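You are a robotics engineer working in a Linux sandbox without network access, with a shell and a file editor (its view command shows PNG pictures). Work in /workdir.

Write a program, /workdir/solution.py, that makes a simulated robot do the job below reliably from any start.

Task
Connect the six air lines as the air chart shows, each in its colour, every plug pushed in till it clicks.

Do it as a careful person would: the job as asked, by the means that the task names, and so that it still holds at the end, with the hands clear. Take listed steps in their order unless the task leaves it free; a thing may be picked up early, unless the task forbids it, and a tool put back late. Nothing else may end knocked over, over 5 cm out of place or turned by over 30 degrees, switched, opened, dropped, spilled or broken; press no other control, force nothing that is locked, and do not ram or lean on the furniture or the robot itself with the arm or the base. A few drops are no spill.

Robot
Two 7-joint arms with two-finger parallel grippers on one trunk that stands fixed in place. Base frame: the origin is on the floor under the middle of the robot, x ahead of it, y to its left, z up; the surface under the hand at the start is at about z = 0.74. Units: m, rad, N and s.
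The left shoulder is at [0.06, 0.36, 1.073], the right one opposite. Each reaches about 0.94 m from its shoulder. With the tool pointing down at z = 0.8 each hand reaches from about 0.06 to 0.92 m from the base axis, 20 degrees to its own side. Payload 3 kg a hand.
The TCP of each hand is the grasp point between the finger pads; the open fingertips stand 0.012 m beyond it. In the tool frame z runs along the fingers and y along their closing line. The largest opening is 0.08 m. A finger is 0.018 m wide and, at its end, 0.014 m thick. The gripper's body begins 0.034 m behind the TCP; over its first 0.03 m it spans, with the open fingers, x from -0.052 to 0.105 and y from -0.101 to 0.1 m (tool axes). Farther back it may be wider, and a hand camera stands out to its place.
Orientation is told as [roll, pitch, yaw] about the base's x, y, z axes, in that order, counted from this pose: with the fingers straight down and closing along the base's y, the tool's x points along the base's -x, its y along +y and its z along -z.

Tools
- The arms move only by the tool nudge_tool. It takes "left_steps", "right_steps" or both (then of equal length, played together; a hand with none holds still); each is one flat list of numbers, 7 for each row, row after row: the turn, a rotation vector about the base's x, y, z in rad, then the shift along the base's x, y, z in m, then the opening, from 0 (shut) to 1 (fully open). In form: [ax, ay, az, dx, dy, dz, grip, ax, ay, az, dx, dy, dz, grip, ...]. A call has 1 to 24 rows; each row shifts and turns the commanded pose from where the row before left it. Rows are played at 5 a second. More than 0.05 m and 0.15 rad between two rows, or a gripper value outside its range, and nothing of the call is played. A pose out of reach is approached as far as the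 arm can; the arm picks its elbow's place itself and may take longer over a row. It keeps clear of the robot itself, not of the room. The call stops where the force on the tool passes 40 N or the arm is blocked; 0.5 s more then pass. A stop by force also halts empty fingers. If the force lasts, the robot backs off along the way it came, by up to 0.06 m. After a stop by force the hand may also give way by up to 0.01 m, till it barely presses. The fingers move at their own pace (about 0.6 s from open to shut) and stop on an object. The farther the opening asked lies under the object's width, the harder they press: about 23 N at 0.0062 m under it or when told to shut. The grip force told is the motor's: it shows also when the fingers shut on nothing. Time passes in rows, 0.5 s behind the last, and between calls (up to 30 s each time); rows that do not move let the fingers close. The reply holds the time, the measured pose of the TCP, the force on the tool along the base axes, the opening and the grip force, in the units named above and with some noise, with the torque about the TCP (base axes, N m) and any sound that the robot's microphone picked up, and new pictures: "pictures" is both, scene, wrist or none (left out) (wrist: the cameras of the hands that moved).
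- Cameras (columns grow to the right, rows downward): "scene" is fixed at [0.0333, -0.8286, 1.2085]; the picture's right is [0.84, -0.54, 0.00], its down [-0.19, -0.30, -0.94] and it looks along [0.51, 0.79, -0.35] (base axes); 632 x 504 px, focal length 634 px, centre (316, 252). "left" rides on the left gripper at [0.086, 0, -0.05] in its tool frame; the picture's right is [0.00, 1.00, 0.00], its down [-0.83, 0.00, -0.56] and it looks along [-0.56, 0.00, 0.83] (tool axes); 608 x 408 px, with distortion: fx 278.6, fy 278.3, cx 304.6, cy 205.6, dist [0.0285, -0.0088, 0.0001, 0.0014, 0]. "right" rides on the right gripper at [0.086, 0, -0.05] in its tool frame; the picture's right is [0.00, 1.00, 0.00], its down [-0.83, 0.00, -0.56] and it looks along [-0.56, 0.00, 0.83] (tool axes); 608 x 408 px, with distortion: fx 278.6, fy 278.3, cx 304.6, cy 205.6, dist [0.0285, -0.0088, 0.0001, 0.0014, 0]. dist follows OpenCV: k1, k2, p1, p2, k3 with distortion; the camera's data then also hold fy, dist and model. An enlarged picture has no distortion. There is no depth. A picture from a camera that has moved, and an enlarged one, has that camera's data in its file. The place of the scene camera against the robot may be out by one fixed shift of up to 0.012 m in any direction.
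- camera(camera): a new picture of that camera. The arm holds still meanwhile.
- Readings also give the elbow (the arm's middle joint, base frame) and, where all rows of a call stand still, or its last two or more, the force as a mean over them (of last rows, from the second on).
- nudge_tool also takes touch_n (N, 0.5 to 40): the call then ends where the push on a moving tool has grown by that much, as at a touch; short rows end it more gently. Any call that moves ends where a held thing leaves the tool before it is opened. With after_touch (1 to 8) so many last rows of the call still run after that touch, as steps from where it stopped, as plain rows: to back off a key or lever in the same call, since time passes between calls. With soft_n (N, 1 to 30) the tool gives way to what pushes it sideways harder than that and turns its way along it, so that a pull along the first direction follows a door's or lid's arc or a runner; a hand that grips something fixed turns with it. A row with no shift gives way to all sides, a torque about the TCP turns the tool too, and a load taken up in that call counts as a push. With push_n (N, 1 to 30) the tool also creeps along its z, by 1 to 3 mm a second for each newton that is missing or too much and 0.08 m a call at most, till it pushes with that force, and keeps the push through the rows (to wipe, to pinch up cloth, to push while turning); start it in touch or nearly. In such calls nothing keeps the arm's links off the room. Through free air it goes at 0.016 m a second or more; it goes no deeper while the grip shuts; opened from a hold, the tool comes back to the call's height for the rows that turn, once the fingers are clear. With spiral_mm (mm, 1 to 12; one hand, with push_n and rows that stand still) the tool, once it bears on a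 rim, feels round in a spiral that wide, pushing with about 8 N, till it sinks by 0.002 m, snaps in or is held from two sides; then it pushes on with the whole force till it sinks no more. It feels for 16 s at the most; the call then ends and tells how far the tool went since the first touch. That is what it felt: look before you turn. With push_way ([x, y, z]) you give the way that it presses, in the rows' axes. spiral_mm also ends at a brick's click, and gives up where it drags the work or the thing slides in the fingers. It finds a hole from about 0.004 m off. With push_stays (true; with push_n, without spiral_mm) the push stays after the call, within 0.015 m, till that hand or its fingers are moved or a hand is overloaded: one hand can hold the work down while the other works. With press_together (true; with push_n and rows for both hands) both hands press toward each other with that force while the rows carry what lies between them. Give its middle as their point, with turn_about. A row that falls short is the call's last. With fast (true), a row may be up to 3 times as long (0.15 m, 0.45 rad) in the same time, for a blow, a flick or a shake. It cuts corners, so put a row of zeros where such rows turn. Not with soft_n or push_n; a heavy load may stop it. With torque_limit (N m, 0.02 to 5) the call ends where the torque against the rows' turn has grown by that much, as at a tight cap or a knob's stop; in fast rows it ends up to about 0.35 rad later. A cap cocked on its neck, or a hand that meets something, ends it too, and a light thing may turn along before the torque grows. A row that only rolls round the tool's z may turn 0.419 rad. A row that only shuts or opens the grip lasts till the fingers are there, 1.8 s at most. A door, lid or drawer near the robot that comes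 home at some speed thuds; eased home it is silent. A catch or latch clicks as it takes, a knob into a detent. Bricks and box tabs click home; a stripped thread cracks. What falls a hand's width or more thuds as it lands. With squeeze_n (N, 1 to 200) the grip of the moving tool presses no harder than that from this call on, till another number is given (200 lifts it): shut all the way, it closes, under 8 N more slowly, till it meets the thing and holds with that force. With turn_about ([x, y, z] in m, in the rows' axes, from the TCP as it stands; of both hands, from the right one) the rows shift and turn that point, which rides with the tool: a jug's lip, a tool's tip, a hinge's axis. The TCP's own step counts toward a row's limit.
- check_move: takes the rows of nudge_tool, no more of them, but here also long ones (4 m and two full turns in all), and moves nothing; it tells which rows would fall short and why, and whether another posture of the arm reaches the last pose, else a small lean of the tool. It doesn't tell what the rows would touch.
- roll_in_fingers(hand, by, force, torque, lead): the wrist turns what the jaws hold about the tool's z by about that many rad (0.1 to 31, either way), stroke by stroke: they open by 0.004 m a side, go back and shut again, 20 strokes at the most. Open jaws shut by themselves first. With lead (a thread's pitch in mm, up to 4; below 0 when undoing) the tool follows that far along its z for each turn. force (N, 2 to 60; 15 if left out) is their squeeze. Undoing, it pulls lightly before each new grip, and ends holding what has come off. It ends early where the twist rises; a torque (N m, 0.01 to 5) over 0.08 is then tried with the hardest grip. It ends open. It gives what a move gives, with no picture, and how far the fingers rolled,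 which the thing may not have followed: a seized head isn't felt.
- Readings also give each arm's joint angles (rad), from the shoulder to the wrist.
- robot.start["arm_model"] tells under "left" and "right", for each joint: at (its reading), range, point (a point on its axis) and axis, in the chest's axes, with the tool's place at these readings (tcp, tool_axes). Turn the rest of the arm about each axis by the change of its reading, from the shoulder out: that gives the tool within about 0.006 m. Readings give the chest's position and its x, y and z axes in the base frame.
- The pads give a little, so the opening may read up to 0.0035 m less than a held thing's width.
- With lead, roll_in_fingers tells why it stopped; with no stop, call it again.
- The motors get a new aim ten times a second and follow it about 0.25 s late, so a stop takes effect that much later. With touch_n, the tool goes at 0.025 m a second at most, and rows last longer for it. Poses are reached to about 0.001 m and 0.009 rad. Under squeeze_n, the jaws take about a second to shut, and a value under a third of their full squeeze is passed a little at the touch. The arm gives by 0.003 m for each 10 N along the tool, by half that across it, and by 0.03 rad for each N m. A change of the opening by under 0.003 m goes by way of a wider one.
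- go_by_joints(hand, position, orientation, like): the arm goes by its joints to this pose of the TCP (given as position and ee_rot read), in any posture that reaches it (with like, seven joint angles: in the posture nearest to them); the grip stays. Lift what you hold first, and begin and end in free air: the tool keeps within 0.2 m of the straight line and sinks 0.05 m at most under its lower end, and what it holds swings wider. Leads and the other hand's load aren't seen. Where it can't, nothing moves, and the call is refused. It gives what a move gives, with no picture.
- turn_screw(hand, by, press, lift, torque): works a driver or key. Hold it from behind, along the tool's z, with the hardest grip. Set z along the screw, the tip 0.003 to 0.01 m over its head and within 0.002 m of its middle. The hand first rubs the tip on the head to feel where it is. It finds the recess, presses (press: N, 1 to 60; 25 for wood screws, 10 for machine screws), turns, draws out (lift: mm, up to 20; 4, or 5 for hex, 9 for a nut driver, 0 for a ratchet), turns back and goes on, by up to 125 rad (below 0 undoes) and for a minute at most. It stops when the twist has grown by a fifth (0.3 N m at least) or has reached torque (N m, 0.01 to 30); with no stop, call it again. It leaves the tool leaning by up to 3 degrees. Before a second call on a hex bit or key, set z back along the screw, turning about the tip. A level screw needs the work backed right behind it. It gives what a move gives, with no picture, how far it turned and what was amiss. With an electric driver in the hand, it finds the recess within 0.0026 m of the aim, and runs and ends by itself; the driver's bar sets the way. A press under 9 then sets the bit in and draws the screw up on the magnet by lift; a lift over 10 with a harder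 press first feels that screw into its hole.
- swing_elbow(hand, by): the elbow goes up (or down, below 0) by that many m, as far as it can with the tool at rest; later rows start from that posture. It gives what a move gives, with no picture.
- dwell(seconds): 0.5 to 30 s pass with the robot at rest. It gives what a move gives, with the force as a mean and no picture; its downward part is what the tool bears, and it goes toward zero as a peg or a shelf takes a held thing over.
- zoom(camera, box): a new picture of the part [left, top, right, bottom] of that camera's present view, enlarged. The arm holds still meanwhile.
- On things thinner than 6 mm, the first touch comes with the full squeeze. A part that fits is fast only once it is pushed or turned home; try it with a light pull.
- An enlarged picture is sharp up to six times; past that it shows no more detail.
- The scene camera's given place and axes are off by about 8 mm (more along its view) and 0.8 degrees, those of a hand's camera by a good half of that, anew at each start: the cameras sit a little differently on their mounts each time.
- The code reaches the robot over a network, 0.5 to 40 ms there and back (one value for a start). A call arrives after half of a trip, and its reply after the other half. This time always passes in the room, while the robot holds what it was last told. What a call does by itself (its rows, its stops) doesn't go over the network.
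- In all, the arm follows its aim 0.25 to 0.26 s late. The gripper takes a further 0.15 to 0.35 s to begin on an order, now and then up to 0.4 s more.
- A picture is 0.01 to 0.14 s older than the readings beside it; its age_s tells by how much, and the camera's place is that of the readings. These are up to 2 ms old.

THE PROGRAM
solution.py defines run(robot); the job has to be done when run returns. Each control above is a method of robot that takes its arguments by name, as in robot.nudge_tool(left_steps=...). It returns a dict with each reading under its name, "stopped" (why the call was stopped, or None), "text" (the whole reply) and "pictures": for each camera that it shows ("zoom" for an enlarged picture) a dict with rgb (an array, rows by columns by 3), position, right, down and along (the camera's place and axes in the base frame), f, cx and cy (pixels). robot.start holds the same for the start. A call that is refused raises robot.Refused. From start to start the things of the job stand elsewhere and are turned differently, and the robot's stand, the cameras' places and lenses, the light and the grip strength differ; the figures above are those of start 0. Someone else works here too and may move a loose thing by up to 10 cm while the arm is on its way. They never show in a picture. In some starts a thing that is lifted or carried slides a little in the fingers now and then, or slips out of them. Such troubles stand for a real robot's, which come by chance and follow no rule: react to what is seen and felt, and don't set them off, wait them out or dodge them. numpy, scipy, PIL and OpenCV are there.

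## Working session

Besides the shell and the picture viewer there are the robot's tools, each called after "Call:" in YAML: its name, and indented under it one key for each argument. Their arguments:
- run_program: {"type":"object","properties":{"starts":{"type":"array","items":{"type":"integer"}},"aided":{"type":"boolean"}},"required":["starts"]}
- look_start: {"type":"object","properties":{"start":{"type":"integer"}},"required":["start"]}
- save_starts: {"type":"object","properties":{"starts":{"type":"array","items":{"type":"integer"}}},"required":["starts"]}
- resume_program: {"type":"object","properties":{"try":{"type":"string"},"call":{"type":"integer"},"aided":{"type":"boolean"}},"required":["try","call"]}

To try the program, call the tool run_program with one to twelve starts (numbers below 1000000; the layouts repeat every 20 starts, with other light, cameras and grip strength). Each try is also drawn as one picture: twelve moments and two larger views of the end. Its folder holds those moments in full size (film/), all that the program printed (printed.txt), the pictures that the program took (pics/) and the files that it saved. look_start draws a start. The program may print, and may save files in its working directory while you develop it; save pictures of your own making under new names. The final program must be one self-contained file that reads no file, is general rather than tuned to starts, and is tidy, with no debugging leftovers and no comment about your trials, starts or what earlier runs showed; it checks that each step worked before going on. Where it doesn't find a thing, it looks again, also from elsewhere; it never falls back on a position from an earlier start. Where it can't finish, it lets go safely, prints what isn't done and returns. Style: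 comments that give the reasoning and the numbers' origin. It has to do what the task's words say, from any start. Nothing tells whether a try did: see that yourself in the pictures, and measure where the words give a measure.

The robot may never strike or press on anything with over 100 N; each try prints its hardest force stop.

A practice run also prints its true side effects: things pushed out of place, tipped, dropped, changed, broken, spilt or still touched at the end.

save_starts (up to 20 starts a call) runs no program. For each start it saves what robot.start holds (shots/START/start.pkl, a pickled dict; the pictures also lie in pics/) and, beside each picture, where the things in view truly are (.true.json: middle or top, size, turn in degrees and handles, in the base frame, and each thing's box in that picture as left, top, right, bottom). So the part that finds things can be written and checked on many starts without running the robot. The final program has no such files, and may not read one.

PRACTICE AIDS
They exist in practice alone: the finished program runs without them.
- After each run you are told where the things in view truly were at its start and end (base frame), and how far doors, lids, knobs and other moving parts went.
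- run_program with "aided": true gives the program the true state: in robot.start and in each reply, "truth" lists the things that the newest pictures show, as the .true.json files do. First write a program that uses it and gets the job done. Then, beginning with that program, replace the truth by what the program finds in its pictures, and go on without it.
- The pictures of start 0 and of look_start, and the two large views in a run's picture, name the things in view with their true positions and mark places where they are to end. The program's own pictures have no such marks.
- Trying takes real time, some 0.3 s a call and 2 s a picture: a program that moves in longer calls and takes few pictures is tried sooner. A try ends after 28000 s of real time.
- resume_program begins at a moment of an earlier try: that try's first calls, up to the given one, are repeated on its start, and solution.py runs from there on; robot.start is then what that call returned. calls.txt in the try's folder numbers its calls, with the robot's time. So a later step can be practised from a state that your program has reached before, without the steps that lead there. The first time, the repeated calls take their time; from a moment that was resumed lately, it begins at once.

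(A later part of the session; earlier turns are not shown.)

Call:
run_program:
  starts: [141,161,181,201,102,103,112,113,114,115,117,118]

```text
start 141: the program ran to its end; ended at 795 s after 311 calls; force stops 0; side effects: none; picture: runs/031_start141/film.png
truly, at the start (base frame, m): blue air line middle [0.42, 0.014, 0.748]; blue air plug middle [0.473, 0.094, 0.747], turned -59.0 degrees; blue air plug middle [0.508, 0.043, 0.747], turned -45.0 degrees; red air line middle [0.437, 0.398, 0.744]; red air plug middle [0.503, 0.474, 0.747], turned -68.0 degrees; red air plug middle [0.537, 0.39, 0.747], turned -68.0 degrees; green air line middle [0.458, 0.166, 0.744]; green air plug middle [0.507, 0.251, 0.747], turned -55.0 degrees; green air plug middle [0.56, 0.177, 0.747], turned -55.0 degrees; red air line middle [0.434, -0.097, 0.748]; red air plug middle [0.531, -0.069, 0.747], turned -101.0 degrees; red air plug middle [0.511, -0.158, 0.747], turned -101.0 degrees; green air line middle [0.352, -0.258, 0.743]; green air plug middle [0.441, -0.211, 0.747], turned -89.0 degrees; green air plug middle [0.442, -0.301, 0.747], turned -89.0 degrees; yellow air line middle [0.362, -0.051, 0.745]
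truly, at the end (base frame, m): blue air line middle [0.503, 0.31, 0.771]; blue air plug middle [0.592, 0.35, 0.776], turned -90.0 degrees; blue air plug middle [0.592, 0.269, 0.776], turned -90.0 degrees; red air line middle [0.504, 0.183, 0.769]; red air plug middle [0.592, 0.235, 0.776], turned -90.0 degrees; red air plug middle [0.592, 0.129, 0.776], turned -91.0 degrees; green air line middle [0.504, 0.147, 0.771]; green air plug middle [0.592, 0.201, 0.776], turned -90.0 degrees; green air plug middle [0.592, 0.085, 0.776], turned -90.0 degrees; red air line middle [0.508, -0.161, 0.77]; red air plug middle [0.592, -0.085, 0.776], turned -89.0 degrees; red air plug middle [0.592, -0.235, 0.776], turned -90.0 degrees; green air line middle [0.502, -0.164, 0.774]; green air plug middle [0.592, -0.129, 0.776], turned -90.0 degrees; green air plug middle [0.592, -0.201, 0.776], turned -90.0 degrees; yellow air line middle [0.503, -0.309, 0.771]
All six lines are connected.

start 161: the program ran to its end; ended at 802 s after 312 calls; force stops 0; side effects: none; picture: runs/031_start161/film.png
truly, at the start (base frame, m): blue air line middle [0.42, 0.014, 0.748]; blue air plug middle [0.473, 0.094, 0.747], turned -59.0 degrees; blue air plug middle [0.508, 0.042, 0.747], turned -45.0 degrees; red air line middle [0.437, 0.398, 0.744]; red air plug middle [0.503, 0.473, 0.747], turned -68.0 degrees; red air plug middle [0.537, 0.39, 0.747], turned -68.0 degrees; green air line middle [0.458, 0.166, 0.744]; green air plug middle [0.507, 0.25, 0.747], turned -55.0 degrees; green air plug middle [0.56, 0.177, 0.747], turned -55.0 degrees; red air line middle [0.434, -0.097, 0.748]; red air plug middle [0.531, -0.069, 0.747], turned -101.0 degrees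; red air plug middle [0.511, -0.158, 0.747], turned -101.0 degrees; green air line middle [0.352, -0.258, 0.743]; green air plug middle [0.44, -0.211, 0.747], turned -89.0 degrees; green air plug middle [0.442, -0.301, 0.747], turned -89.0 degrees; yellow air line middle [0.362, -0.051, 0.745]
truly, at the end (base frame, m): blue air line middle [0.503, 0.31, 0.768]; blue air plug middle [0.592, 0.35, 0.776], turned -90.0 degrees; blue air plug middle [0.592, 0.269, 0.776], turned -90.0 degrees; red air line middle [0.504, 0.183, 0.767]; red air plug middle [0.592, 0.235, 0.776], turned -91.0 degrees; red air plug middle [0.592, 0.129, 0.775], turned -90.0 degrees; green air line middle [0.504, 0.146, 0.769]; green air plug middle [0.592, 0.201, 0.776], turned -90.0 degrees; green air plug middle [0.592, 0.085, 0.776], turned -90.0 degrees; red air line middle [0.508, -0.16, 0.77]; red air plug middle [0.592, -0.085, 0.776], turned -89.0 degrees; red air plug middle [0.592, -0.235, 0.776], turned -91.0 degrees; green air line middle [0.502, -0.165, 0.773]; green air plug middle [0.592, -0.129, 0.776], turned -90.0 degrees; green air plug middle [0.592, -0.201, 0.776], turned -90.0 degrees; yellow air line middle [0.503, -0.309, 0.769]
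All six lines are connected.

start 181: the program ran to its end; ended at 846 s after 329 calls; force stops 0; side effects: none; picture: runs/031_start181/film.png
truly, at the start (base frame, m): blue air line middle [0.42, 0.014, 0.748]; blue air plug middle [0.473, 0.094, 0.747], turned -59.0 degrees; blue air plug middle [0.508, 0.043, 0.747], turned -45.0 degrees; red air line middle [0.437, 0.398, 0.744]; red air plug middle [0.503, 0.474, 0.747], turned -68.0 degrees; red air plug middle [0.537, 0.39, 0.747], turned -68.0 degrees; green air line middle [0.458, 0.166, 0.744]; green air plug middle [0.507, 0.251, 0.747], turned -55.0 degrees; green air plug middle [0.56, 0.177, 0.747], turned -55.0 degrees; red air line middle [0.434, -0.097, 0.748]; red air plug middle [0.531, -0.069, 0.747], turned -101.0 degrees; red air plug middle [0.511, -0.158, 0.747], turned -101.0 degrees; green air line middle [0.352, -0.258, 0.743]; green air plug middle [0.441, -0.211, 0.747], turned -89.0 degrees; green air plug middle [0.442, -0.301, 0.747], turned -89.0 degrees; yellow air line middle [0.362, -0.051, 0.745]
truly, at the end (base frame, m): blue air line middle [0.503, 0.31, 0.77]; blue air plug middle [0.592, 0.35, 0.776], turned -90.0 degrees; blue air plug middle [0.592, 0.269, 0.776], turned -90.0 degrees; red air line middle [0.504, 0.183, 0.767]; red air plug middle [0.592, 0.235, 0.776], turned -90.0 degrees; red air plug middle [0.592, 0.129, 0.776], turned -90.0 degrees; green air line middle [0.504, 0.146, 0.769]; green air plug middle [0.592, 0.201, 0.776], turned -90.0 degrees; green air plug middle [0.592, 0.085, 0.776], turned -89.0 degrees; red air line middle [0.508, -0.16, 0.77]; red air plug middle [0.592, -0.085, 0.776], turned -89.0 degrees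; red air plug middle [0.592, -0.235, 0.776], turned -91.0 degrees; green air line middle [0.502, -0.164, 0.774]; green air plug middle [0.592, -0.129, 0.776], turned -90.0 degrees; green air plug middle [0.592, -0.201, 0.776], turned -90.0 degrees; yellow air line middle [0.503, -0.309, 0.769]
All six lines are connected.

start 201: the program ran to its end; ended at 836 s after 329 calls; force stops 0; side effects: none; picture: runs/031_start201/film.png
truly, at the start (base frame, m): blue air line middle [0.42, 0.014, 0.748]; blue air plug middle [0.473, 0.094, 0.747], turned -59.0 degrees; blue air plug middle [0.508, 0.043, 0.747], turned -45.0 degrees; red air line middle [0.437, 0.398, 0.744]; red air plug middle [0.503, 0.474, 0.747], turned -68.0 degrees; red air plug middle [0.537, 0.39, 0.747], turned -68.0 degrees; green air line middle [0.458, 0.166, 0.744]; green air plug middle [0.507, 0.251, 0.747], turned -55.0 degrees; green air plug middle [0.56, 0.177, 0.747], turned -55.0 degrees; red air line middle [0.434, -0.097, 0.748]; red air plug middle [0.531, -0.069, 0.747], turned -101.0 degrees; red air plug middle [0.511, -0.158, 0.747], turned -101.0 degrees; green air line middle [0.352, -0.258, 0.743]; green air plug middle [0.441, -0.211, 0.747], turned -89.0 degrees; green air plug middle [0.442, -0.301, 0.747], turned -89.0 degrees; yellow air line middle [0.362, -0.051, 0.745]
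truly, at the end (base frame, m): blue air line middle [0.503, 0.309, 0.769]; blue air plug middle [0.592, 0.35, 0.776], turned -90.0 degrees; blue air plug middle [0.592, 0.269, 0.776], turned -90.0 degrees; red air line middle [0.504, 0.183, 0.767]; red air plug middle [0.592, 0.235, 0.776], turned -90.0 degrees; red air plug middle [0.592, 0.129, 0.776], turned -90.0 degrees; green air line middle [0.504, 0.146, 0.769]; green air plug middle [0.592, 0.201, 0.776], turned -90.0 degrees; green air plug middle [0.592, 0.085, 0.775], turned -90.0 degrees; red air line middle [0.508, -0.16, 0.77]; red air plug middle [0.592, -0.085, 0.776], turned -89.0 degrees; red air plug middle [0.592, -0.235, 0.776], turned -91.0 degrees; green air line middle [0.502, -0.165, 0.773]; green air plug middle [0.592, -0.129, 0.776], turned -90.0 degrees; green air plug middle [0.592, -0.201, 0.776], turned -90.0 degrees; yellow air line middle [0.503, -0.309, 0.77]
All six lines are connected.

start 102: the program ran to its end; ended at 787 s after 307 calls; force stops 0; side effects: none; picture: runs/031_start102/film.png
truly, at the start (base frame, m): blue air line middle [0.513, 0.108, 0.744]; blue air plug middle [0.599, 0.16, 0.747], turned -86.0 degrees; blue air plug middle [0.606, 0.07, 0.747], turned -86.0 degrees; red air line middle [0.545, 0.487, 0.744]; red air plug middle [0.641, 0.513, 0.747], turned -102.0 degrees; red air plug middle [0.623, 0.425, 0.747], turned -101.0 degrees; green air line middle [0.43, 0.385, 0.744]; green air plug middle [0.53, 0.398, 0.747], turned -110.0 degrees; green air plug middle [0.499, 0.313, 0.747], turned -110.0 degrees; red air line middle [0.403, -0.057, 0.743]; red air plug middle [0.499, -0.028, 0.748], turned -100.0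 degrees; red air plug middle [0.483, -0.118, 0.747], turned -101.0 degrees; green air line middle [0.509, -0.224, 0.744]; green air plug middle [0.59, -0.165, 0.747], turned -81.0 degrees; green air plug middle [0.604, -0.254, 0.747], turned -81.0 degrees; yellow air line middle [0.513, -0.04, 0.744]
truly, at the end (base frame, m): blue air line middle [0.553, 0.36, 0.769]; blue air plug middle [0.642, 0.4, 0.776], turned -90.0 degrees; blue air plug middle [0.642, 0.319, 0.776], turned -90.0 degrees; red air line middle [0.554, 0.233, 0.765]; red air plug middle [0.642, 0.285, 0.776], turned -90.0 degrees; red air plug middle [0.642, 0.179, 0.776], turned -90.0 degrees; green air line middle [0.554, 0.193, 0.768]; green air plug middle [0.642, 0.251, 0.776], turned -90.0 degrees; green air plug middle [0.642, 0.135, 0.776], turned -90.0 degrees; red air line middle [0.558, -0.11, 0.767]; red air plug middle [0.642, -0.035, 0.776], turned -89.0 degrees; red air plug middle [0.642, -0.185, 0.776], turned -91.0 degrees; green air line middle [0.552, -0.115, 0.771]; green air plug middle [0.642, -0.079, 0.776], turned -90.0 degrees; green air plug middle [0.642, -0.151, 0.776], turned -90.0 degrees; yellow air line middle [0.553, -0.259, 0.769]
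All six lines are connected.

start 103: the program ran to its end; ended at 669 s after 274 calls; force stops 0; side effects: none; picture: runs/031_start103/film.png
truly, at the start (base frame, m): blue air line middle [0.376, -0.017, 0.746]; blue air plug middle [0.44, 0.059, 0.747], turned -67.0 degrees; blue air plug middle [0.475, -0.021, 0.747], turned -66.0 degrees; red air line middle [0.439, 0.401, 0.744]; red air plug middle [0.53, 0.441, 0.747], turned -93.0 degrees; red air plug middle [0.526, 0.351, 0.747], turned -93.0 degrees; green air line middle [0.455, 0.246, 0.744]; green air plug middle [0.554, 0.263, 0.747], turned -107.0 degrees; green air plug middle [0.527, 0.177, 0.747], turned -107.0 degrees; red air line middle [0.423, -0.216, 0.744]; red air plug middle [0.522, -0.231, 0.747], turned -126.0 degrees; red air plug middle [0.47, -0.305, 0.747], turned -126.0 degrees; green air line middle [0.465, -0.396, 0.744]; green air plug middle [0.559, -0.359, 0.747], turned -96.0 degrees; green air plug middle [0.55, -0.449, 0.747], turned -96.0 degrees; yellow air line middle [0.475, -0.034, 0.744]
truly, at the end (base frame, m): blue air line middle [0.503, 0.26, 0.769]; blue air plug middle [0.592, 0.3, 0.776], turned -90.0 degrees; blue air plug middle [0.592, 0.219, 0.776], turned -90.0 degrees; red air line middle [0.504, 0.132, 0.768]; red air plug middle [0.592, 0.185, 0.776], turned -90.0 degrees; red air plug middle [0.592, 0.079, 0.776], turned -90.0 degrees; green air line middle [0.504, 0.093, 0.77]; green air plug middle [0.592, 0.151, 0.776], turned -90.0 degrees; green air plug middle [0.592, 0.035, 0.776], turned -90.0 degrees; red air line middle [0.508, -0.21, 0.767]; red air plug middle [0.592, -0.135, 0.776], turned -89.0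 degrees; red air plug middle [0.592, -0.285, 0.776], turned -91.0 degrees; green air line middle [0.502, -0.215, 0.771]; green air plug middle [0.592, -0.179, 0.776], turned -90.0 degrees; green air plug middle [0.592, -0.251, 0.776], turned -90.0 degrees; yellow air line middle [0.503, -0.359, 0.769]
All six lines are connected.

start 112: the program ran to its end; ended at 673 s after 272 calls; force stops 0; side effects: none; picture: runs/031_start112/film.png
truly, at the start (base frame, m): blue air line middle [0.348, 0.092, 0.743]; blue air plug middle [0.447, 0.095, 0.747], turned -115.0 degrees; blue air plug middle [0.41, 0.014, 0.747], turned -115.0 degrees; red air line middle [0.471, 0.342, 0.744]; red air plug middle [0.546, 0.408, 0.747], turned -75.0 degrees; red air plug middle [0.569, 0.321, 0.747], turned -75.0 degrees; green air line middle [0.444, 0.178, 0.744]; green air plug middle [0.518, 0.245, 0.747], turned -75.0 degrees; green air plug middle [0.542, 0.159, 0.747], turned -75.0 degrees; red air line middle [0.368, -0.258, 0.744]; red air plug middle [0.47, -0.271, 0.747], turned -123.0 degrees; red air plug middle [0.414, -0.345, 0.748], turned -124.0 degrees; green air line middle [0.47, -0.386, 0.744]; green air plug middle [0.569, -0.367, 0.747], turned -106.0 degrees; green air plug middle [0.543, -0.453, 0.747], turned -105.0 degrees; yellow air line middle [0.399, -0.139, 0.744]
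truly, at the end (base frame, m): blue air line middle [0.503, 0.211, 0.769]; blue air plug middle [0.592, 0.25, 0.776], turned -90.0 degrees; blue air plug middle [0.592, 0.169, 0.776], turned -90.0 degrees; red air line middle [0.504, 0.083, 0.768]; red air plug middle [0.592, 0.135, 0.776], turned -90.0 degrees; red air plug middle [0.592, 0.029, 0.776], turned -90.0 degrees; green air line middle [0.504, 0.044, 0.77]; green air plug middle [0.592, 0.101, 0.776], turned -90.0 degrees; green air plug middle [0.592, -0.015, 0.776], turned -90.0 degrees; red air line middle [0.507, -0.259, 0.767]; red air plug middle [0.592, -0.185, 0.776], turned -89.0 degrees; red air plug middle [0.592, -0.334, 0.775], turned -91.0 degrees; green air line middle [0.502, -0.265, 0.771]; green air plug middle [0.592, -0.229, 0.776], turned -90.0 degrees; green air plug middle [0.592, -0.301, 0.776], turned -90.0 degrees; yellow air line middle [0.503, -0.409, 0.769]
All six lines are connected.

start 113: the program ran to its end; ended at 688 s after 278 calls; force stops 1, the hardest at 40 N; side effects: none; picture: runs/031_start113/film.png
truly, at the start (base frame, m): blue air line middle [0.517, -0.003, 0.744]; blue air plug middle [0.597, 0.056, 0.747], turned -80.0 degrees; blue air plug middle [0.612, -0.033, 0.747], turned -80.0 degrees; red air line middle [0.52, 0.233, 0.744]; red air plug middle [0.6, 0.29, 0.747], turned -82.0 degrees; red air plug middle [0.617, 0.202, 0.747], turned -82.0 degrees; green air line middle [0.438, 0.119, 0.744]; green air plug middle [0.526, 0.153, 0.747], turned -97.0 degrees; green air plug middle [0.529, 0.085, 0.747], turned -85.0 degrees; red air line middle [0.469, -0.375, 0.744]; red air plug middle [0.556, -0.327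, 0.747], turned -88.0 degrees; red air plug middle [0.56, -0.417, 0.747], turned -87.0 degrees; green air line middle [0.45, -0.516, 0.744]; green air plug middle [0.536, -0.464, 0.747], turned -86.0 degrees; green air plug middle [0.542, -0.554, 0.747], turned -86.0 degrees; yellow air line middle [0.434, -0.251, 0.744]
truly, at the end (base frame, m): blue air line middle [0.553, 0.16, 0.769]; blue air plug middle [0.642, 0.2, 0.776], turned -90.0 degrees; blue air plug middle [0.642, 0.119, 0.776], turned -90.0 degrees; red air line middle [0.554, 0.032, 0.769]; red air plug middle [0.642, 0.085, 0.776], turned -90.0 degrees; red air plug middle [0.642, -0.021, 0.776], turned -90.0 degrees; green air line middle [0.554, -0.006, 0.771]; green air plug middle [0.642, 0.051, 0.776], turned -90.0 degrees; green air plug middle [0.642, -0.065, 0.776], turned -90.0 degrees; red air line middle [0.558, -0.31, 0.768]; red air plug middle [0.642, -0.235, 0.776], turned -89.0 degrees; red air plug middle [0.642, -0.385, 0.776], turned -91.0 degrees; green air line middle [0.552, -0.315, 0.772]; green air plug middle [0.642, -0.279, 0.776], turned -90.0 degrees; green air plug middle [0.642, -0.351, 0.776], turned -90.0 degrees; yellow air line middle [0.552, -0.46, 0.769]
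All six lines are connected.

start 114: the program ran to its end; ended at 688 s after 273 calls; force stops 0; side effects: none; picture: runs/031_start114/film.png
truly, at the start (base frame, m): blue air line middle [0.485, -0.025, 0.744]; blue air plug middle [0.544, 0.055, 0.747], turned -63.0 degrees; blue air plug middle [0.585, -0.025, 0.747], turned -63.0 degrees; red air line middle [0.534, 0.419, 0.744]; red air plug middle [0.627, 0.456, 0.747], turned -95.0 degrees; red air plug middle [0.62, 0.366, 0.747], turned -94.0 degrees; green air line middle [0.446, 0.217, 0.744]; green air plug middle [0.52, 0.284, 0.747], turned -75.0 degrees; green air plug middle [0.543, 0.197, 0.747], turned -75.0 degrees; red air line middle [0.345, -0.291, 0.743]; red air plug middle [0.416, -0.222, 0.747], turned -73.0 degrees; red air plug middle [0.443, -0.307, 0.747], turned -72.0 degrees; green air line middle [0.351, -0.414, 0.743]; green air plug middle [0.441, -0.37, 0.747], turned -91.0 degrees; green air plug middle [0.44, -0.46, 0.747], turned -91.0 degrees; yellow air line middle [0.458, -0.13, 0.744]
truly, at the end (base frame, m): blue air line middle [0.503, 0.26, 0.77]; blue air plug middle [0.592, 0.3, 0.776], turned -90.0 degrees; blue air plug middle [0.592, 0.219, 0.776], turned -90.0 degrees; red air line middle [0.504, 0.132, 0.766]; red air plug middle [0.592, 0.185, 0.776], turned -90.0 degrees; red air plug middle [0.592, 0.079, 0.776], turned -90.0 degrees; green air line middle [0.504, 0.093, 0.77]; green air plug middle [0.592, 0.151, 0.776], turned -90.0 degrees; green air plug middle [0.592, 0.035, 0.776], turned -90.0 degrees; red air line middle [0.508, -0.21, 0.768]; red air plug middle [0.592, -0.135, 0.776], turned -89.0 degrees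; red air plug middle [0.592, -0.285, 0.776], turned -91.0 degrees; green air line middle [0.502, -0.215, 0.77]; green air plug middle [0.592, -0.179, 0.776], turned -90.0 degrees; green air plug middle [0.592, -0.251, 0.776], turned -90.0 degrees; yellow air line middle [0.503, -0.359, 0.769]
All six lines are connected.

start 115: the program ran to its end; ended at 731 s after 291 calls; force stops 0; side effects: none; picture: runs/031_start115/film.png
truly, at the start (base frame, m): blue air line middle [0.432, 0.035, 0.744]; blue air plug middle [0.521, 0.082, 0.747], turned -89.0 degrees; blue air plug middle [0.521, -0.009, 0.747], turned -89.0 degrees; red air line middle [0.446, 0.355, 0.744]; red air plug middle [0.507, 0.434, 0.747], turned -64.0 degrees; red air plug middle [0.546, 0.353, 0.747], turned -64.0 degrees; green air line middle [0.4, 0.217, 0.744]; green air plug middle [0.5, 0.222, 0.747], turned -115.0 degrees; green air plug middle [0.463, 0.14, 0.747], turned -114.0 degrees; red air line middle [0.421, -0.27, 0.744]; red air plug middle [0.503, -0.212, 0.747], turned -81.0 degrees; red air plug middle [0.517, -0.301, 0.747], turned -81.0 degrees; green air line middle [0.399, -0.407, 0.744]; green air plug middle [0.498, -0.392, 0.747], turned -108.0 degrees; green air plug middle [0.47, -0.478, 0.747], turned -108.0 degrees; yellow air line middle [0.392, -0.075, 0.745]
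truly, at the end (base frame, m): blue air line middle [0.503, 0.26, 0.769]; blue air plug middle [0.592, 0.3, 0.776], turned -90.0 degrees; blue air plug middle [0.592, 0.219, 0.776], turned -90.0 degrees; red air line middle [0.504, 0.133, 0.768]; red air plug middle [0.592, 0.185, 0.776], turned -90.0 degrees; red air plug middle [0.592, 0.079, 0.776], turned -90.0 degrees; green air line middle [0.504, 0.093, 0.77]; green air plug middle [0.592, 0.151, 0.776], turned -90.0 degrees; green air plug middle [0.592, 0.035, 0.776], turned -90.0 degrees; red air line middle [0.508, -0.21, 0.768]; red air plug middle [0.592, -0.135, 0.776], turned -89.0 degrees; red air plug middle [0.592, -0.285, 0.776], turned -90.0 degrees; green air line middle [0.502, -0.215, 0.771]; green air plug middle [0.592, -0.179, 0.776], turned -90.0 degrees; green air plug middle [0.592, -0.251, 0.776], turned -90.0 degrees; yellow air line middle [0.503, -0.359, 0.769]
All six lines are connected.

start 117: the program ran to its end; ended at 765 s after 307 calls; force stops 0; side effects: none; picture: runs/031_start117/film.png
truly, at the start (base frame, m): blue air line middle [0.348, 0.114, 0.743]; blue air plug middle [0.447, 0.125, 0.747], turned -110.0 degrees; blue air plug middle [0.416, 0.041, 0.747], turned -110.0 degrees; red air line middle [0.467, 0.321, 0.744]; red air plug middle [0.533, 0.396, 0.747], turned -68.0 degrees; red air plug middle [0.567, 0.312, 0.747], turned -68.0 degrees; green air line middle [0.376, 0.261, 0.745]; green air plug middle [0.443, 0.336, 0.747], turned -69.0 degrees; green air plug middle [0.475, 0.253, 0.747], turned -68.0 degrees; red air line middle [0.359, -0.191, 0.744]; red air plug middle [0.459, -0.182, 0.747], turned -112.0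 degrees; red air plug middle [0.426, -0.266, 0.747], turned -111.0 degrees; green air line middle [0.45, -0.331, 0.744]; green air plug middle [0.544, -0.296, 0.747], turned -96.0 degrees; green air plug middle [0.534, -0.385, 0.747], turned -96.0 degrees; yellow air line middle [0.326, -0.083, 0.74]
truly, at the end (base frame, m): blue air line middle [0.503, 0.31, 0.77]; blue air plug middle [0.592, 0.35, 0.776], turned -90.0 degrees; blue air plug middle [0.592, 0.269, 0.776], turned -90.0 degrees; red air line middle [0.504, 0.183, 0.766]; red air plug middle [0.592, 0.235, 0.776], turned -90.0 degrees; red air plug middle [0.592, 0.129, 0.776], turned -90.0 degrees; green air line middle [0.505, 0.143, 0.768]; green air plug middle [0.592, 0.201, 0.776], turned -90.0 degrees; green air plug middle [0.592, 0.085, 0.775], turned -89.0 degrees; red air line middle [0.508, -0.16, 0.768]; red air plug middle [0.592, -0.085, 0.776], turned -89.0 degrees; red air plug middle [0.592, -0.235, 0.776], turned -91.0 degrees; green air line middle [0.502, -0.165, 0.771]; green air plug middle [0.592, -0.129, 0.776], turned -90.0 degrees; green air plug middle [0.592, -0.201, 0.776], turned -90.0 degrees; yellow air line middle [0.503, -0.309, 0.768]
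All six lines are connected.

start 118: the program ran to its end; ended at 727 s after 292 calls; force stops 0; side effects: none; picture: runs/031_start118/film.png
truly, at the start (base frame, m): blue air line middle [0.3, 0.0, 0.743]; blue air plug middle [0.396, 0.01, 0.747], turned -111.0 degrees; blue air plug middle [0.374, -0.062, 0.747], turned -103.0 degrees; red air line middle [0.414, 0.352, 0.744]; red air plug middle [0.513, 0.341, 0.747], turned -123.0 degrees; red air plug middle [0.464, 0.266, 0.747], turned -123.0 degrees; green air line middle [0.373, 0.102, 0.744]; green air plug middle [0.448, 0.164, 0.747], turned -80.0 degrees; green air plug middle [0.473, 0.077, 0.747], turned -79.0 degrees; red air line middle [0.377, -0.21, 0.744]; red air plug middle [0.471, -0.179, 0.747], turned -98.0 degrees; red air plug middle [0.459, -0.268, 0.747], turned -98.0 degrees; green air line middle [0.359, -0.351, 0.744]; green air plug middle [0.45, -0.31, 0.747], turned -93.0 degrees; green air plug middle [0.446, -0.4, 0.747], turned -93.0 degrees; yellow air line middle [0.407, -0.061, 0.749]
truly, at the end (base frame, m): blue air line middle [0.453, 0.21, 0.769]; blue air plug middle [0.542, 0.25, 0.776], turned -90.0 degrees; blue air plug middle [0.542, 0.169, 0.776], turned -90.0 degrees; red air line middle [0.454, 0.082, 0.768]; red air plug middle [0.542, 0.135, 0.776], turned -90.0 degrees; red air plug middle [0.542, 0.029, 0.776], turned -90.0 degrees; green air line middle [0.454, 0.043, 0.77]; green air plug middle [0.542, 0.101, 0.776], turned -89.0 degrees; green air plug middle [0.542, -0.015, 0.776], turned -90.0 degrees; red air line middle [0.458, -0.26, 0.767]; red air plug middle [0.542, -0.185, 0.776], turned -89.0 degrees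; red air plug middle [0.542, -0.335, 0.776], turned -91.0 degrees; green air line middle [0.452, -0.265, 0.771]; green air plug middle [0.542, -0.229, 0.776], turned -90.0 degrees; green air plug middle [0.542, -0.301, 0.776], turned -90.0 degrees; yellow air line middle [0.452, -0.41, 0.775]
All six lines are connected.
```

```bash
cd /workdir && cat build.sh && ls runs | tail -30 && grep -n -B12 -A12 "40 N" runs/031_start113/log.txt | cut -c1-220 | head -80
```

```text
#!/bin/bash
cd /workdir; cat src/[1-5]*.py > core.py
if [ "$1" = final ]; then python - <<'P'
open('solution.py','w').write(open('core.py').read().rstrip()+'\n')
P
else cat core.py src/9_dev.py > solution.py; echo "DEV.update($1)" >> solution.py; fi
python -m py_compile solution.py
029_start94
029_start95
029_start96
029_start97
029_start98
029_start99
030_start100
030_start101
030_start104
030_start106
030_start108
030_start109
030_start110
030_start111
030_start121
030_start126
030_start136
030_start147
031_start102
031_start103
031_start112
031_start113
031_start114
031_start115
031_start117
031_start118
031_start141
031_start161
031_start181
031_start201
63-LOOK call 224 t 563.5 dump 27 shown 12 in 9 g*(-89,-273,-47) | y(-103,-459,0)(-93,-531,8)
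64-  located ('g', [-89.6, -273.5, 5.3], -46, 1, 0.002) dump 28 []
65-  took call 230 right [ -96.3 -268.3   13.9    3.     0.  -805.2] w 0.0122  dump 28
66-  insert call 232 right [ -56.  -200.5   79.    -4.     4.    -1.2] w 0.0122  dump 28
67-   call 237 ['heard: snap', 'stopped in row 18 (right hand): touch; '] {'touch_n': 17} F [-1.2, -0.4, -0.9] w 0.0122 [ -19.1 -200.4   43.3   -7.     3.    -0.2]
68-LOOK call 241 t 604.0 dump 29 shown 12 in 10 y(-103,-458,0)(-93,-531,10)
69-  located ('y', [-103.4, -459.4, 5.6], 0, 2, 0.005) dump 30 []
70-  took call 247 right [-113.4 -459.5   13.6   -1.     0.    -6.2] w 0.0122  dump 30
71-  insert call 251 right [ -59.3 -269.9   49.8   -8.    -2.     1.8] w 0.0121  dump 30
72-   call 256 ['heard: snap', 'stopped in row 16 (right hand): touch; '] {'touch_n': 17} F [-1.0, -0.5, -0.9] w 0.0121 [ -21.6 -268.8   42.8   -5.    13.     0.8]
73-LOOK call 260 t 645.4 dump 31 shown 12 in 11 y*(-105,-415,-51)
74-  located ('y', [-105.5, -416.1, 5.7], -52, 2, 0.003) dump 32 []
75:   call 265 ['stopped in row 8 (right hand): the force on the tool passed its limit at 40 N (the readings are from after the stop); '] {'touch_n': 4} F [-0.1, -0.2, 0.9] w 0.0237 [-109.6 -408.2   12.1   -2.     5.  -9
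76-  took call 267 right [-109.4 -408.2   13.2   -2.     5.  -907.2] w 0.0121  dump 32
77-  insert call 269 right [ -55.5 -349.2   79.9    0.     0.     0.8] w 0.0121  dump 32
78-   call 274 ['heard: snap', 'stopped in row 17 (right hand): touch; '] {'touch_n': 17} F [-2.7, 0.2, -2.2] w 0.0121 [ -20.2 -349.4   42.3    0.     4.     0.8]
79-LOOK call 278 t 687.6 dump 33 shown 12 in 12 
80-joints min [[-0.6, -0.2, -0.4, 1.4, -1.0, 0.0, -1.5], [-1.9, -0.1, -0.1, 1.9, -1.4, -0.3, -0.5]] max [[0.8, 0.9, 0.9, 2.4, 0.1, 1.6, 1.3], [0.2, 0.8, 1.8, 2.5, 0.0, 1.6, 1.4]]
81-real 943 cpu 102
```

```bash
cd /workdir; wc -l src/*.py
```

```text
   93 src/1_head.py
  471 src/2_view.py
  167 src/3_hand.py
  474 src/4_job.py
  149 src/9_dev.py
 1354 total
```

```bash
cd /workdir && cat src/1_head.py src/3_hand.py
```

```text
"""Connect six air lines to the ports of a pneumatic test bench.

The hand cameras find the row of ports and are calibrated on its bores. From then on the robot
looks at the whole bench, does one step (lays a line aside, or plugs one end in) and looks again,
so whatever has slipped, sprung away or been moved is simply found anew.

All geometry is in the bench frame: origin on the bench top under the middle of the row
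of port mouths, x into the ports, y along the row to the robot's left, z up; m, rad, N.
"""
from contextlib import suppress
from itertools import permutations

import cv2
import numpy as np
from scipy import ndimage
from scipy.optimize import least_squares
from scipy.sparse import csr_matrix
from scipy.sparse.csgraph import dijkstra
from scipy.spatial.transform import Rotation

# ---------------------------------------------------------------- the equipment

# Sizes are triangulated from hand-camera pictures of the parts. Where it all stands is found by the survey.
PORT_Y = {"REGULATOR OUT": .350, "P": .269, "1": .235, "2": .201,
          "VICE A CLAMP": .129, "VICE A OPEN": .085, "VICE B CLAMP": -.085, "VICE B OPEN": -.129,
          "3": -.201, "4": -.235, "5": -.269, "BLOWER IN": -.350}
PORT_Z = .0352
PORTS = np.array([[0, y, PORT_Z] for y in PORT_Y.values()])
BORE_R = .004
BLOCK_FACE, BLOCK_TOP, BLOCKS_END = .013, .070, .390
BENCH_FRONT, BENCH_SIDE = -.253, .600
BENCH_TOP = .74                      # in the base frame, from the robot's description

# The air chart behind the blocks, copied row by row: valve port, colour of the line, where it goes to.
CHART = [("P", "blue", "REGULATOR OUT"), ("1", "red", "VICE A CLAMP"), ("2", "green", "VICE A OPEN"),
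         ("4", "red", "VICE B CLAMP"), ("3", "green", "VICE B OPEN"), ("5", "yellow", "BLOWER IN")]

# A plug along its axis, from its middle: boot, coloured sleeve, brass hexagon, brass nipple.
BOOT_END, SLEEVE_END, HEX_END, NIPPLE_END, TIP = -.025, -.018, .007, .012, .025
HOSE_R, SLEEVE_R, NIPPLE_R = .003, .0065, .003
HOSE_LENGTH = .26                    # from boot to boot

# A colour as (log R/G, log G/B) less that of the bench top, which cancels light and colour cast.
TINTS = {"red": (.70, -.05), "green": (-.62, .24), "blue": (-.48, -.58), "yellow": (.08, .70)}
BRASS = (.11, .42)

# ---------------------------------------------------------------- the robot

# The hand works upright throughout: tilted, its camera would sweep the hoses.
GRIP_AT = -.009         # the 18 mm fingers on the rear of the sleeve keep the hand off the solenoids
GRIP_DEPTH = .0065      # TCP over the plug's axis: the fingertips stop 1 mm over the bench
NOSE = TIP - GRIP_AT    # the plug's tip ahead of the TCP
SPARE = .0055           # between each open finger and the plug that it is about to grip
HOSE_SPARE = .0035      # less for a hose, which is gripped where room is short
OPEN = 2 * (SLEEVE_R + SPARE)
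AJAR = .019             # lets go between ports 34 mm apart without touching the neighbours
NARROW = .004           # for looking about: open fingers would hide the bench beside the blocks
TRAVEL = .18            # the empty fingers clear the gauge and the blower's pipe, 0.13 high
CARRY = .26             # a line hangs 0.22 below the plug that it is held by
SHOULDER = {"left": np.array([.06, .36]), "right": np.array([.06, -.36])}
REACH = .29, .76        # level distance from the shoulder; the upright hand's limits are 0.28 and 0.79
FULL_OPENING = .08
UPRIGHT = np.diag([-1., 1., -1.])       # the tool's axes at roll, pitch and yaw 0
CAMERA_AT, CAMERA_AXIS = np.array([.086, 0, -.05]), np.array([-.562, 0, .827])      # in the tool frame


class Mishap(Exception):
    """A step did not work; the job takes a new look and goes on."""


class Stuck(Exception):
    """The job cannot go on."""


def heading(yaw):
    return np.array([np.cos(yaw), np.sin(yaw), 0.])


def turned(xy, yaw):
    """Points of the plane, turned about the origin."""
    c, s = np.cos(yaw), np.sin(yaw)
    return np.asarray(xy) @ np.array([[c, s], [-s, c]])


def unit(v):
    return v / np.maximum(np.linalg.norm(v, axis=-1, keepdims=True), 1e-9)


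def grid(*axes):
    """Every combination of the axes' values, with the coordinates in the last dimension."""
    return np.stack(np.meshgrid(*axes, indexing="ij"), -1)


# ---------------------------------------------------------------- the hands

class Hand:
    """One arm. Poses are (x, y, z, roll, pitch, yaw) of the TCP in the bench frame."""

    def __init__(self, arms, side):
        self.arms, self.side = arms, side
        self.outward = 1 if side == "left" else -1
        # The bench frame (x, y, z, yaw) in the base frame, then the camera's shift and turn on its seat.
        self.calibration = np.r_[0, 0, BENCH_TOP, np.zeros(7)]
        self.bench_tint = np.zeros(2, np.float32)
        self.opening = OPEN
        self.home = self.reading("joint angles").tolist()

    def reading(self, name):
        return np.array(self.arms.readings[f"{self.side}_{name}"])

    def wrapped(self, yaw):
        """The same yaw within the wrist's range, which is the wider for turns toward the other arm."""
        return (yaw + self.outward * .9 + np.pi) % (2 * np.pi) - np.pi - self.outward * .9

    @property
    def pose(self):
        c = self.calibration
        p, (roll, pitch, yaw) = self.reading("position") - c[:3], self.reading("ee_rot")
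        return np.array([*turned(p[:2], -c[3]), p[2], roll, pitch, self.wrapped(yaw - c[3])])

    @property
    def holding(self):
        """The thinnest thing held, a squeezed hose, reads 5 mm."""
        return self.opening == 0 and self.reading("width") > .0015

    def reaches(self, xy):
        """Within the arm's reach, and not so far across that the other arm is in the way."""
        xy = np.asarray(xy)[..., :2]
        away = np.linalg.norm(turned(xy, self.calibration[3]) + self.calibration[:2] - SHOULDER[self.side], axis=-1)
        return (REACH[0] < away) & (away < REACH[1]) & (xy[..., 1] * self.outward > -.2)

    def can_stand(self, xy, yaw):
        """Whether the hand can be upright down at the bench there."""
        return self.reaches(xy) & self.fits(xy, yaw)

    def fits(self, xy, yaw):
        """Clear of the blocks and within the wrist's range."""
        return clear_of_blocks(xy, yaw) & (-3.85 < self.wrapped(yaw) * self.outward < 1.68)

    def yaw_for(self, grip, leeway=0.):
        """The hand's yaw for a grip: along it, or up to 24 degrees off, which the pads straighten out.

        The leeway is taken from the margin that the hand keeps to the blocks.
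        """
        yaws = grip.yaw + np.radians(sorted(range(-24, 25, 3), key=abs))
        return next((yaw for yaw in yaws if self.fits(grip.point - [leeway, 0, 0], yaw)), None)

    def rows(self, poses, step):
        """Rows for nudge_tool that lead through the poses, each at most step long and within its 0.15 rad."""
        to_base = Rotation.from_euler("z", self.calibration[3])
        rows, here = [], self.pose
        for pose in poses:
            pose = np.array([*pose[:5], self.wrapped(pose[5])])
            count = int(max(1, np.ceil(np.linalg.norm(pose[:3] - here[:3]) / step),
                            np.ceil(np.abs(pose[3:] - here[3:]).sum() / min(.14, 4 * step))))
            way = np.linspace(here, pose, count + 1)
            turns = Rotation.from_euler("xyz", way[:, 3:])
            rows += np.c_[to_base.apply((turns[1:] * turns[:-1].inv()).as_rotvec()),
                          to_base.apply(np.diff(way[:, :3], axis=0)), [self.opening / FULL_OPENING] * count].tolist()
            here = pose
        return rows

    def still(self, count):
        return [[0.] * 6 + [self.opening / FULL_OPENING]] * count

    def go(self, *poses, **options):
        return self.arms.move({self: poses}, **options)

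    def view_from(self, *poses, **options):
        return self.arms.views_from({self: poses}, **options)[0]

    def grip(self, opening):
        self.opening = opening
        return self.arms.play({self: self.still(1)})

    def rise(self, height):
        """The pose straight above, no lower than that."""
        pose = self.pose
        pose[2] = max(pose[2], height)
        return pose

    def unwind(self):
        """Go up, and back to the posture that the arm began in, should it have wound itself into another."""
        self.go(self.rise(CARRY), within=np.inf)
        if np.abs(self.reading("joint angles") - self.home)[[2, 4]].max() > 1:      # upper arm's and forearm's roll
            place = self.calibration[:3] + [-.05, .35 * self.outward, .35]
            with suppress(self.arms.robot.Refused):
                self.arms.readings = self.arms.robot.go_by_joints(hand=self.side, position=place.tolist(),
                                                                  orientation=[0, 0, 0], like=self.home)


def upright(point, yaw=0., z=None):
    """The pose with the fingers straight down at that point, or at height z over it."""
    return np.array([point[0], point[1], point[2] if z is None else z, 0, 0, yaw])


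def aimed_at(target, distance, angles):
    """The hand's pose that has the target in the middle of its camera's picture."""
    axes = Rotation.from_euler("xyz", angles).as_matrix() @ UPRIGHT
    return np.r_[target - axes @ (CAMERA_AT + distance * CAMERA_AXIS), angles]


class Arms:
    """Moves the hands, and keeps the latest readings and the sounds heard."""

    def __init__(self, robot):
        self.robot, self.readings = robot, robot.start
        self.hands = [Hand(self, "left"), Hand(self, "right")]
        self.heard = ""

    def play(self, rows, **options):
        """Play each hand's rows, in as many calls of 24 as it takes; ends at a stop."""
        count = max(len(r) for r in rows.values())
        rows = {hand: r + hand.still(count - len(r)) for hand, r in rows.items()}
        pictures = options.pop("pictures", "none")
        # Fingers that are only now told to shut bear no force yet.
        loaded = [hand for hand in rows if hand.holding and hand.reading("gripper_force") > 5]
        for first in range(0, count, 24):
            steps = {f"{hand.side}_steps": np.ravel(r[first:first + 24]).tolist() for hand, r in rows.items()}
            try:
                self.readings = self.robot.nudge_tool(**steps, **options,
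                                                      pictures=pictures if first + 24 >= count else "none")
            except self.robot.Refused as refusal:
                raise Mishap(f"a move was refused: {refusal}")
            self.heard += f" {self.readings.get('heard', '')}"
            if not all(hand.holding for hand in loaded):
                raise Mishap("a line slipped out of the fingers")
            if self.readings["stopped"]:
                break
        return self.readings

    def move(self, paths, step=.04, settle=0, within=.02, **options):
        """Follow the poses, to within so much of the last. Only a move that feels its way (touch_n) may stop."""
        reply = self.play({hand: hand.rows(poses, step) + hand.still(settle) for hand, poses in paths.items()},
                          **options)
        if "touch_n" not in options:
            if reply["stopped"]:
                raise Mishap(f"a move was stopped: {reply['stopped']}")
            for hand, poses in paths.items():
                if np.linalg.norm(hand.pose[:3] - poses[-1][:3]) > within:
                    raise Mishap(f"the {hand.side} hand fell short")
        return reply

    def views_from(self, paths, **options):
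        # A picture is up to 0.14 s older than the pose told with it, and a hand creeps for a second after a move.
        pictures = self.move(paths, settle=5, pictures="wrist", **options)["pictures"]
        return [View(pictures[hand.side], hand) for hand in paths]


def clear_of_blocks(xy, yaw):
    """Whether an upright hand down at the bench there misses the blocks and the chart behind them.

    The outline is that of the gripper's body, the box on its front and the camera behind, plus 4 mm.
    """
    outline = np.vstack([grid([-.022, .022], np.linspace(-.105, .105, 15)).reshape(-1, 2),
                         grid(np.linspace(-.11, .056, 12), [-.022, 0, .022]).reshape(-1, 2)])
    points = np.asarray(xy)[..., None, :2] + turned(outline, yaw)
    return ~((points[..., 0] > BLOCK_FACE) & (np.abs(points[..., 1]) < BLOCKS_END)).any(-1)
```

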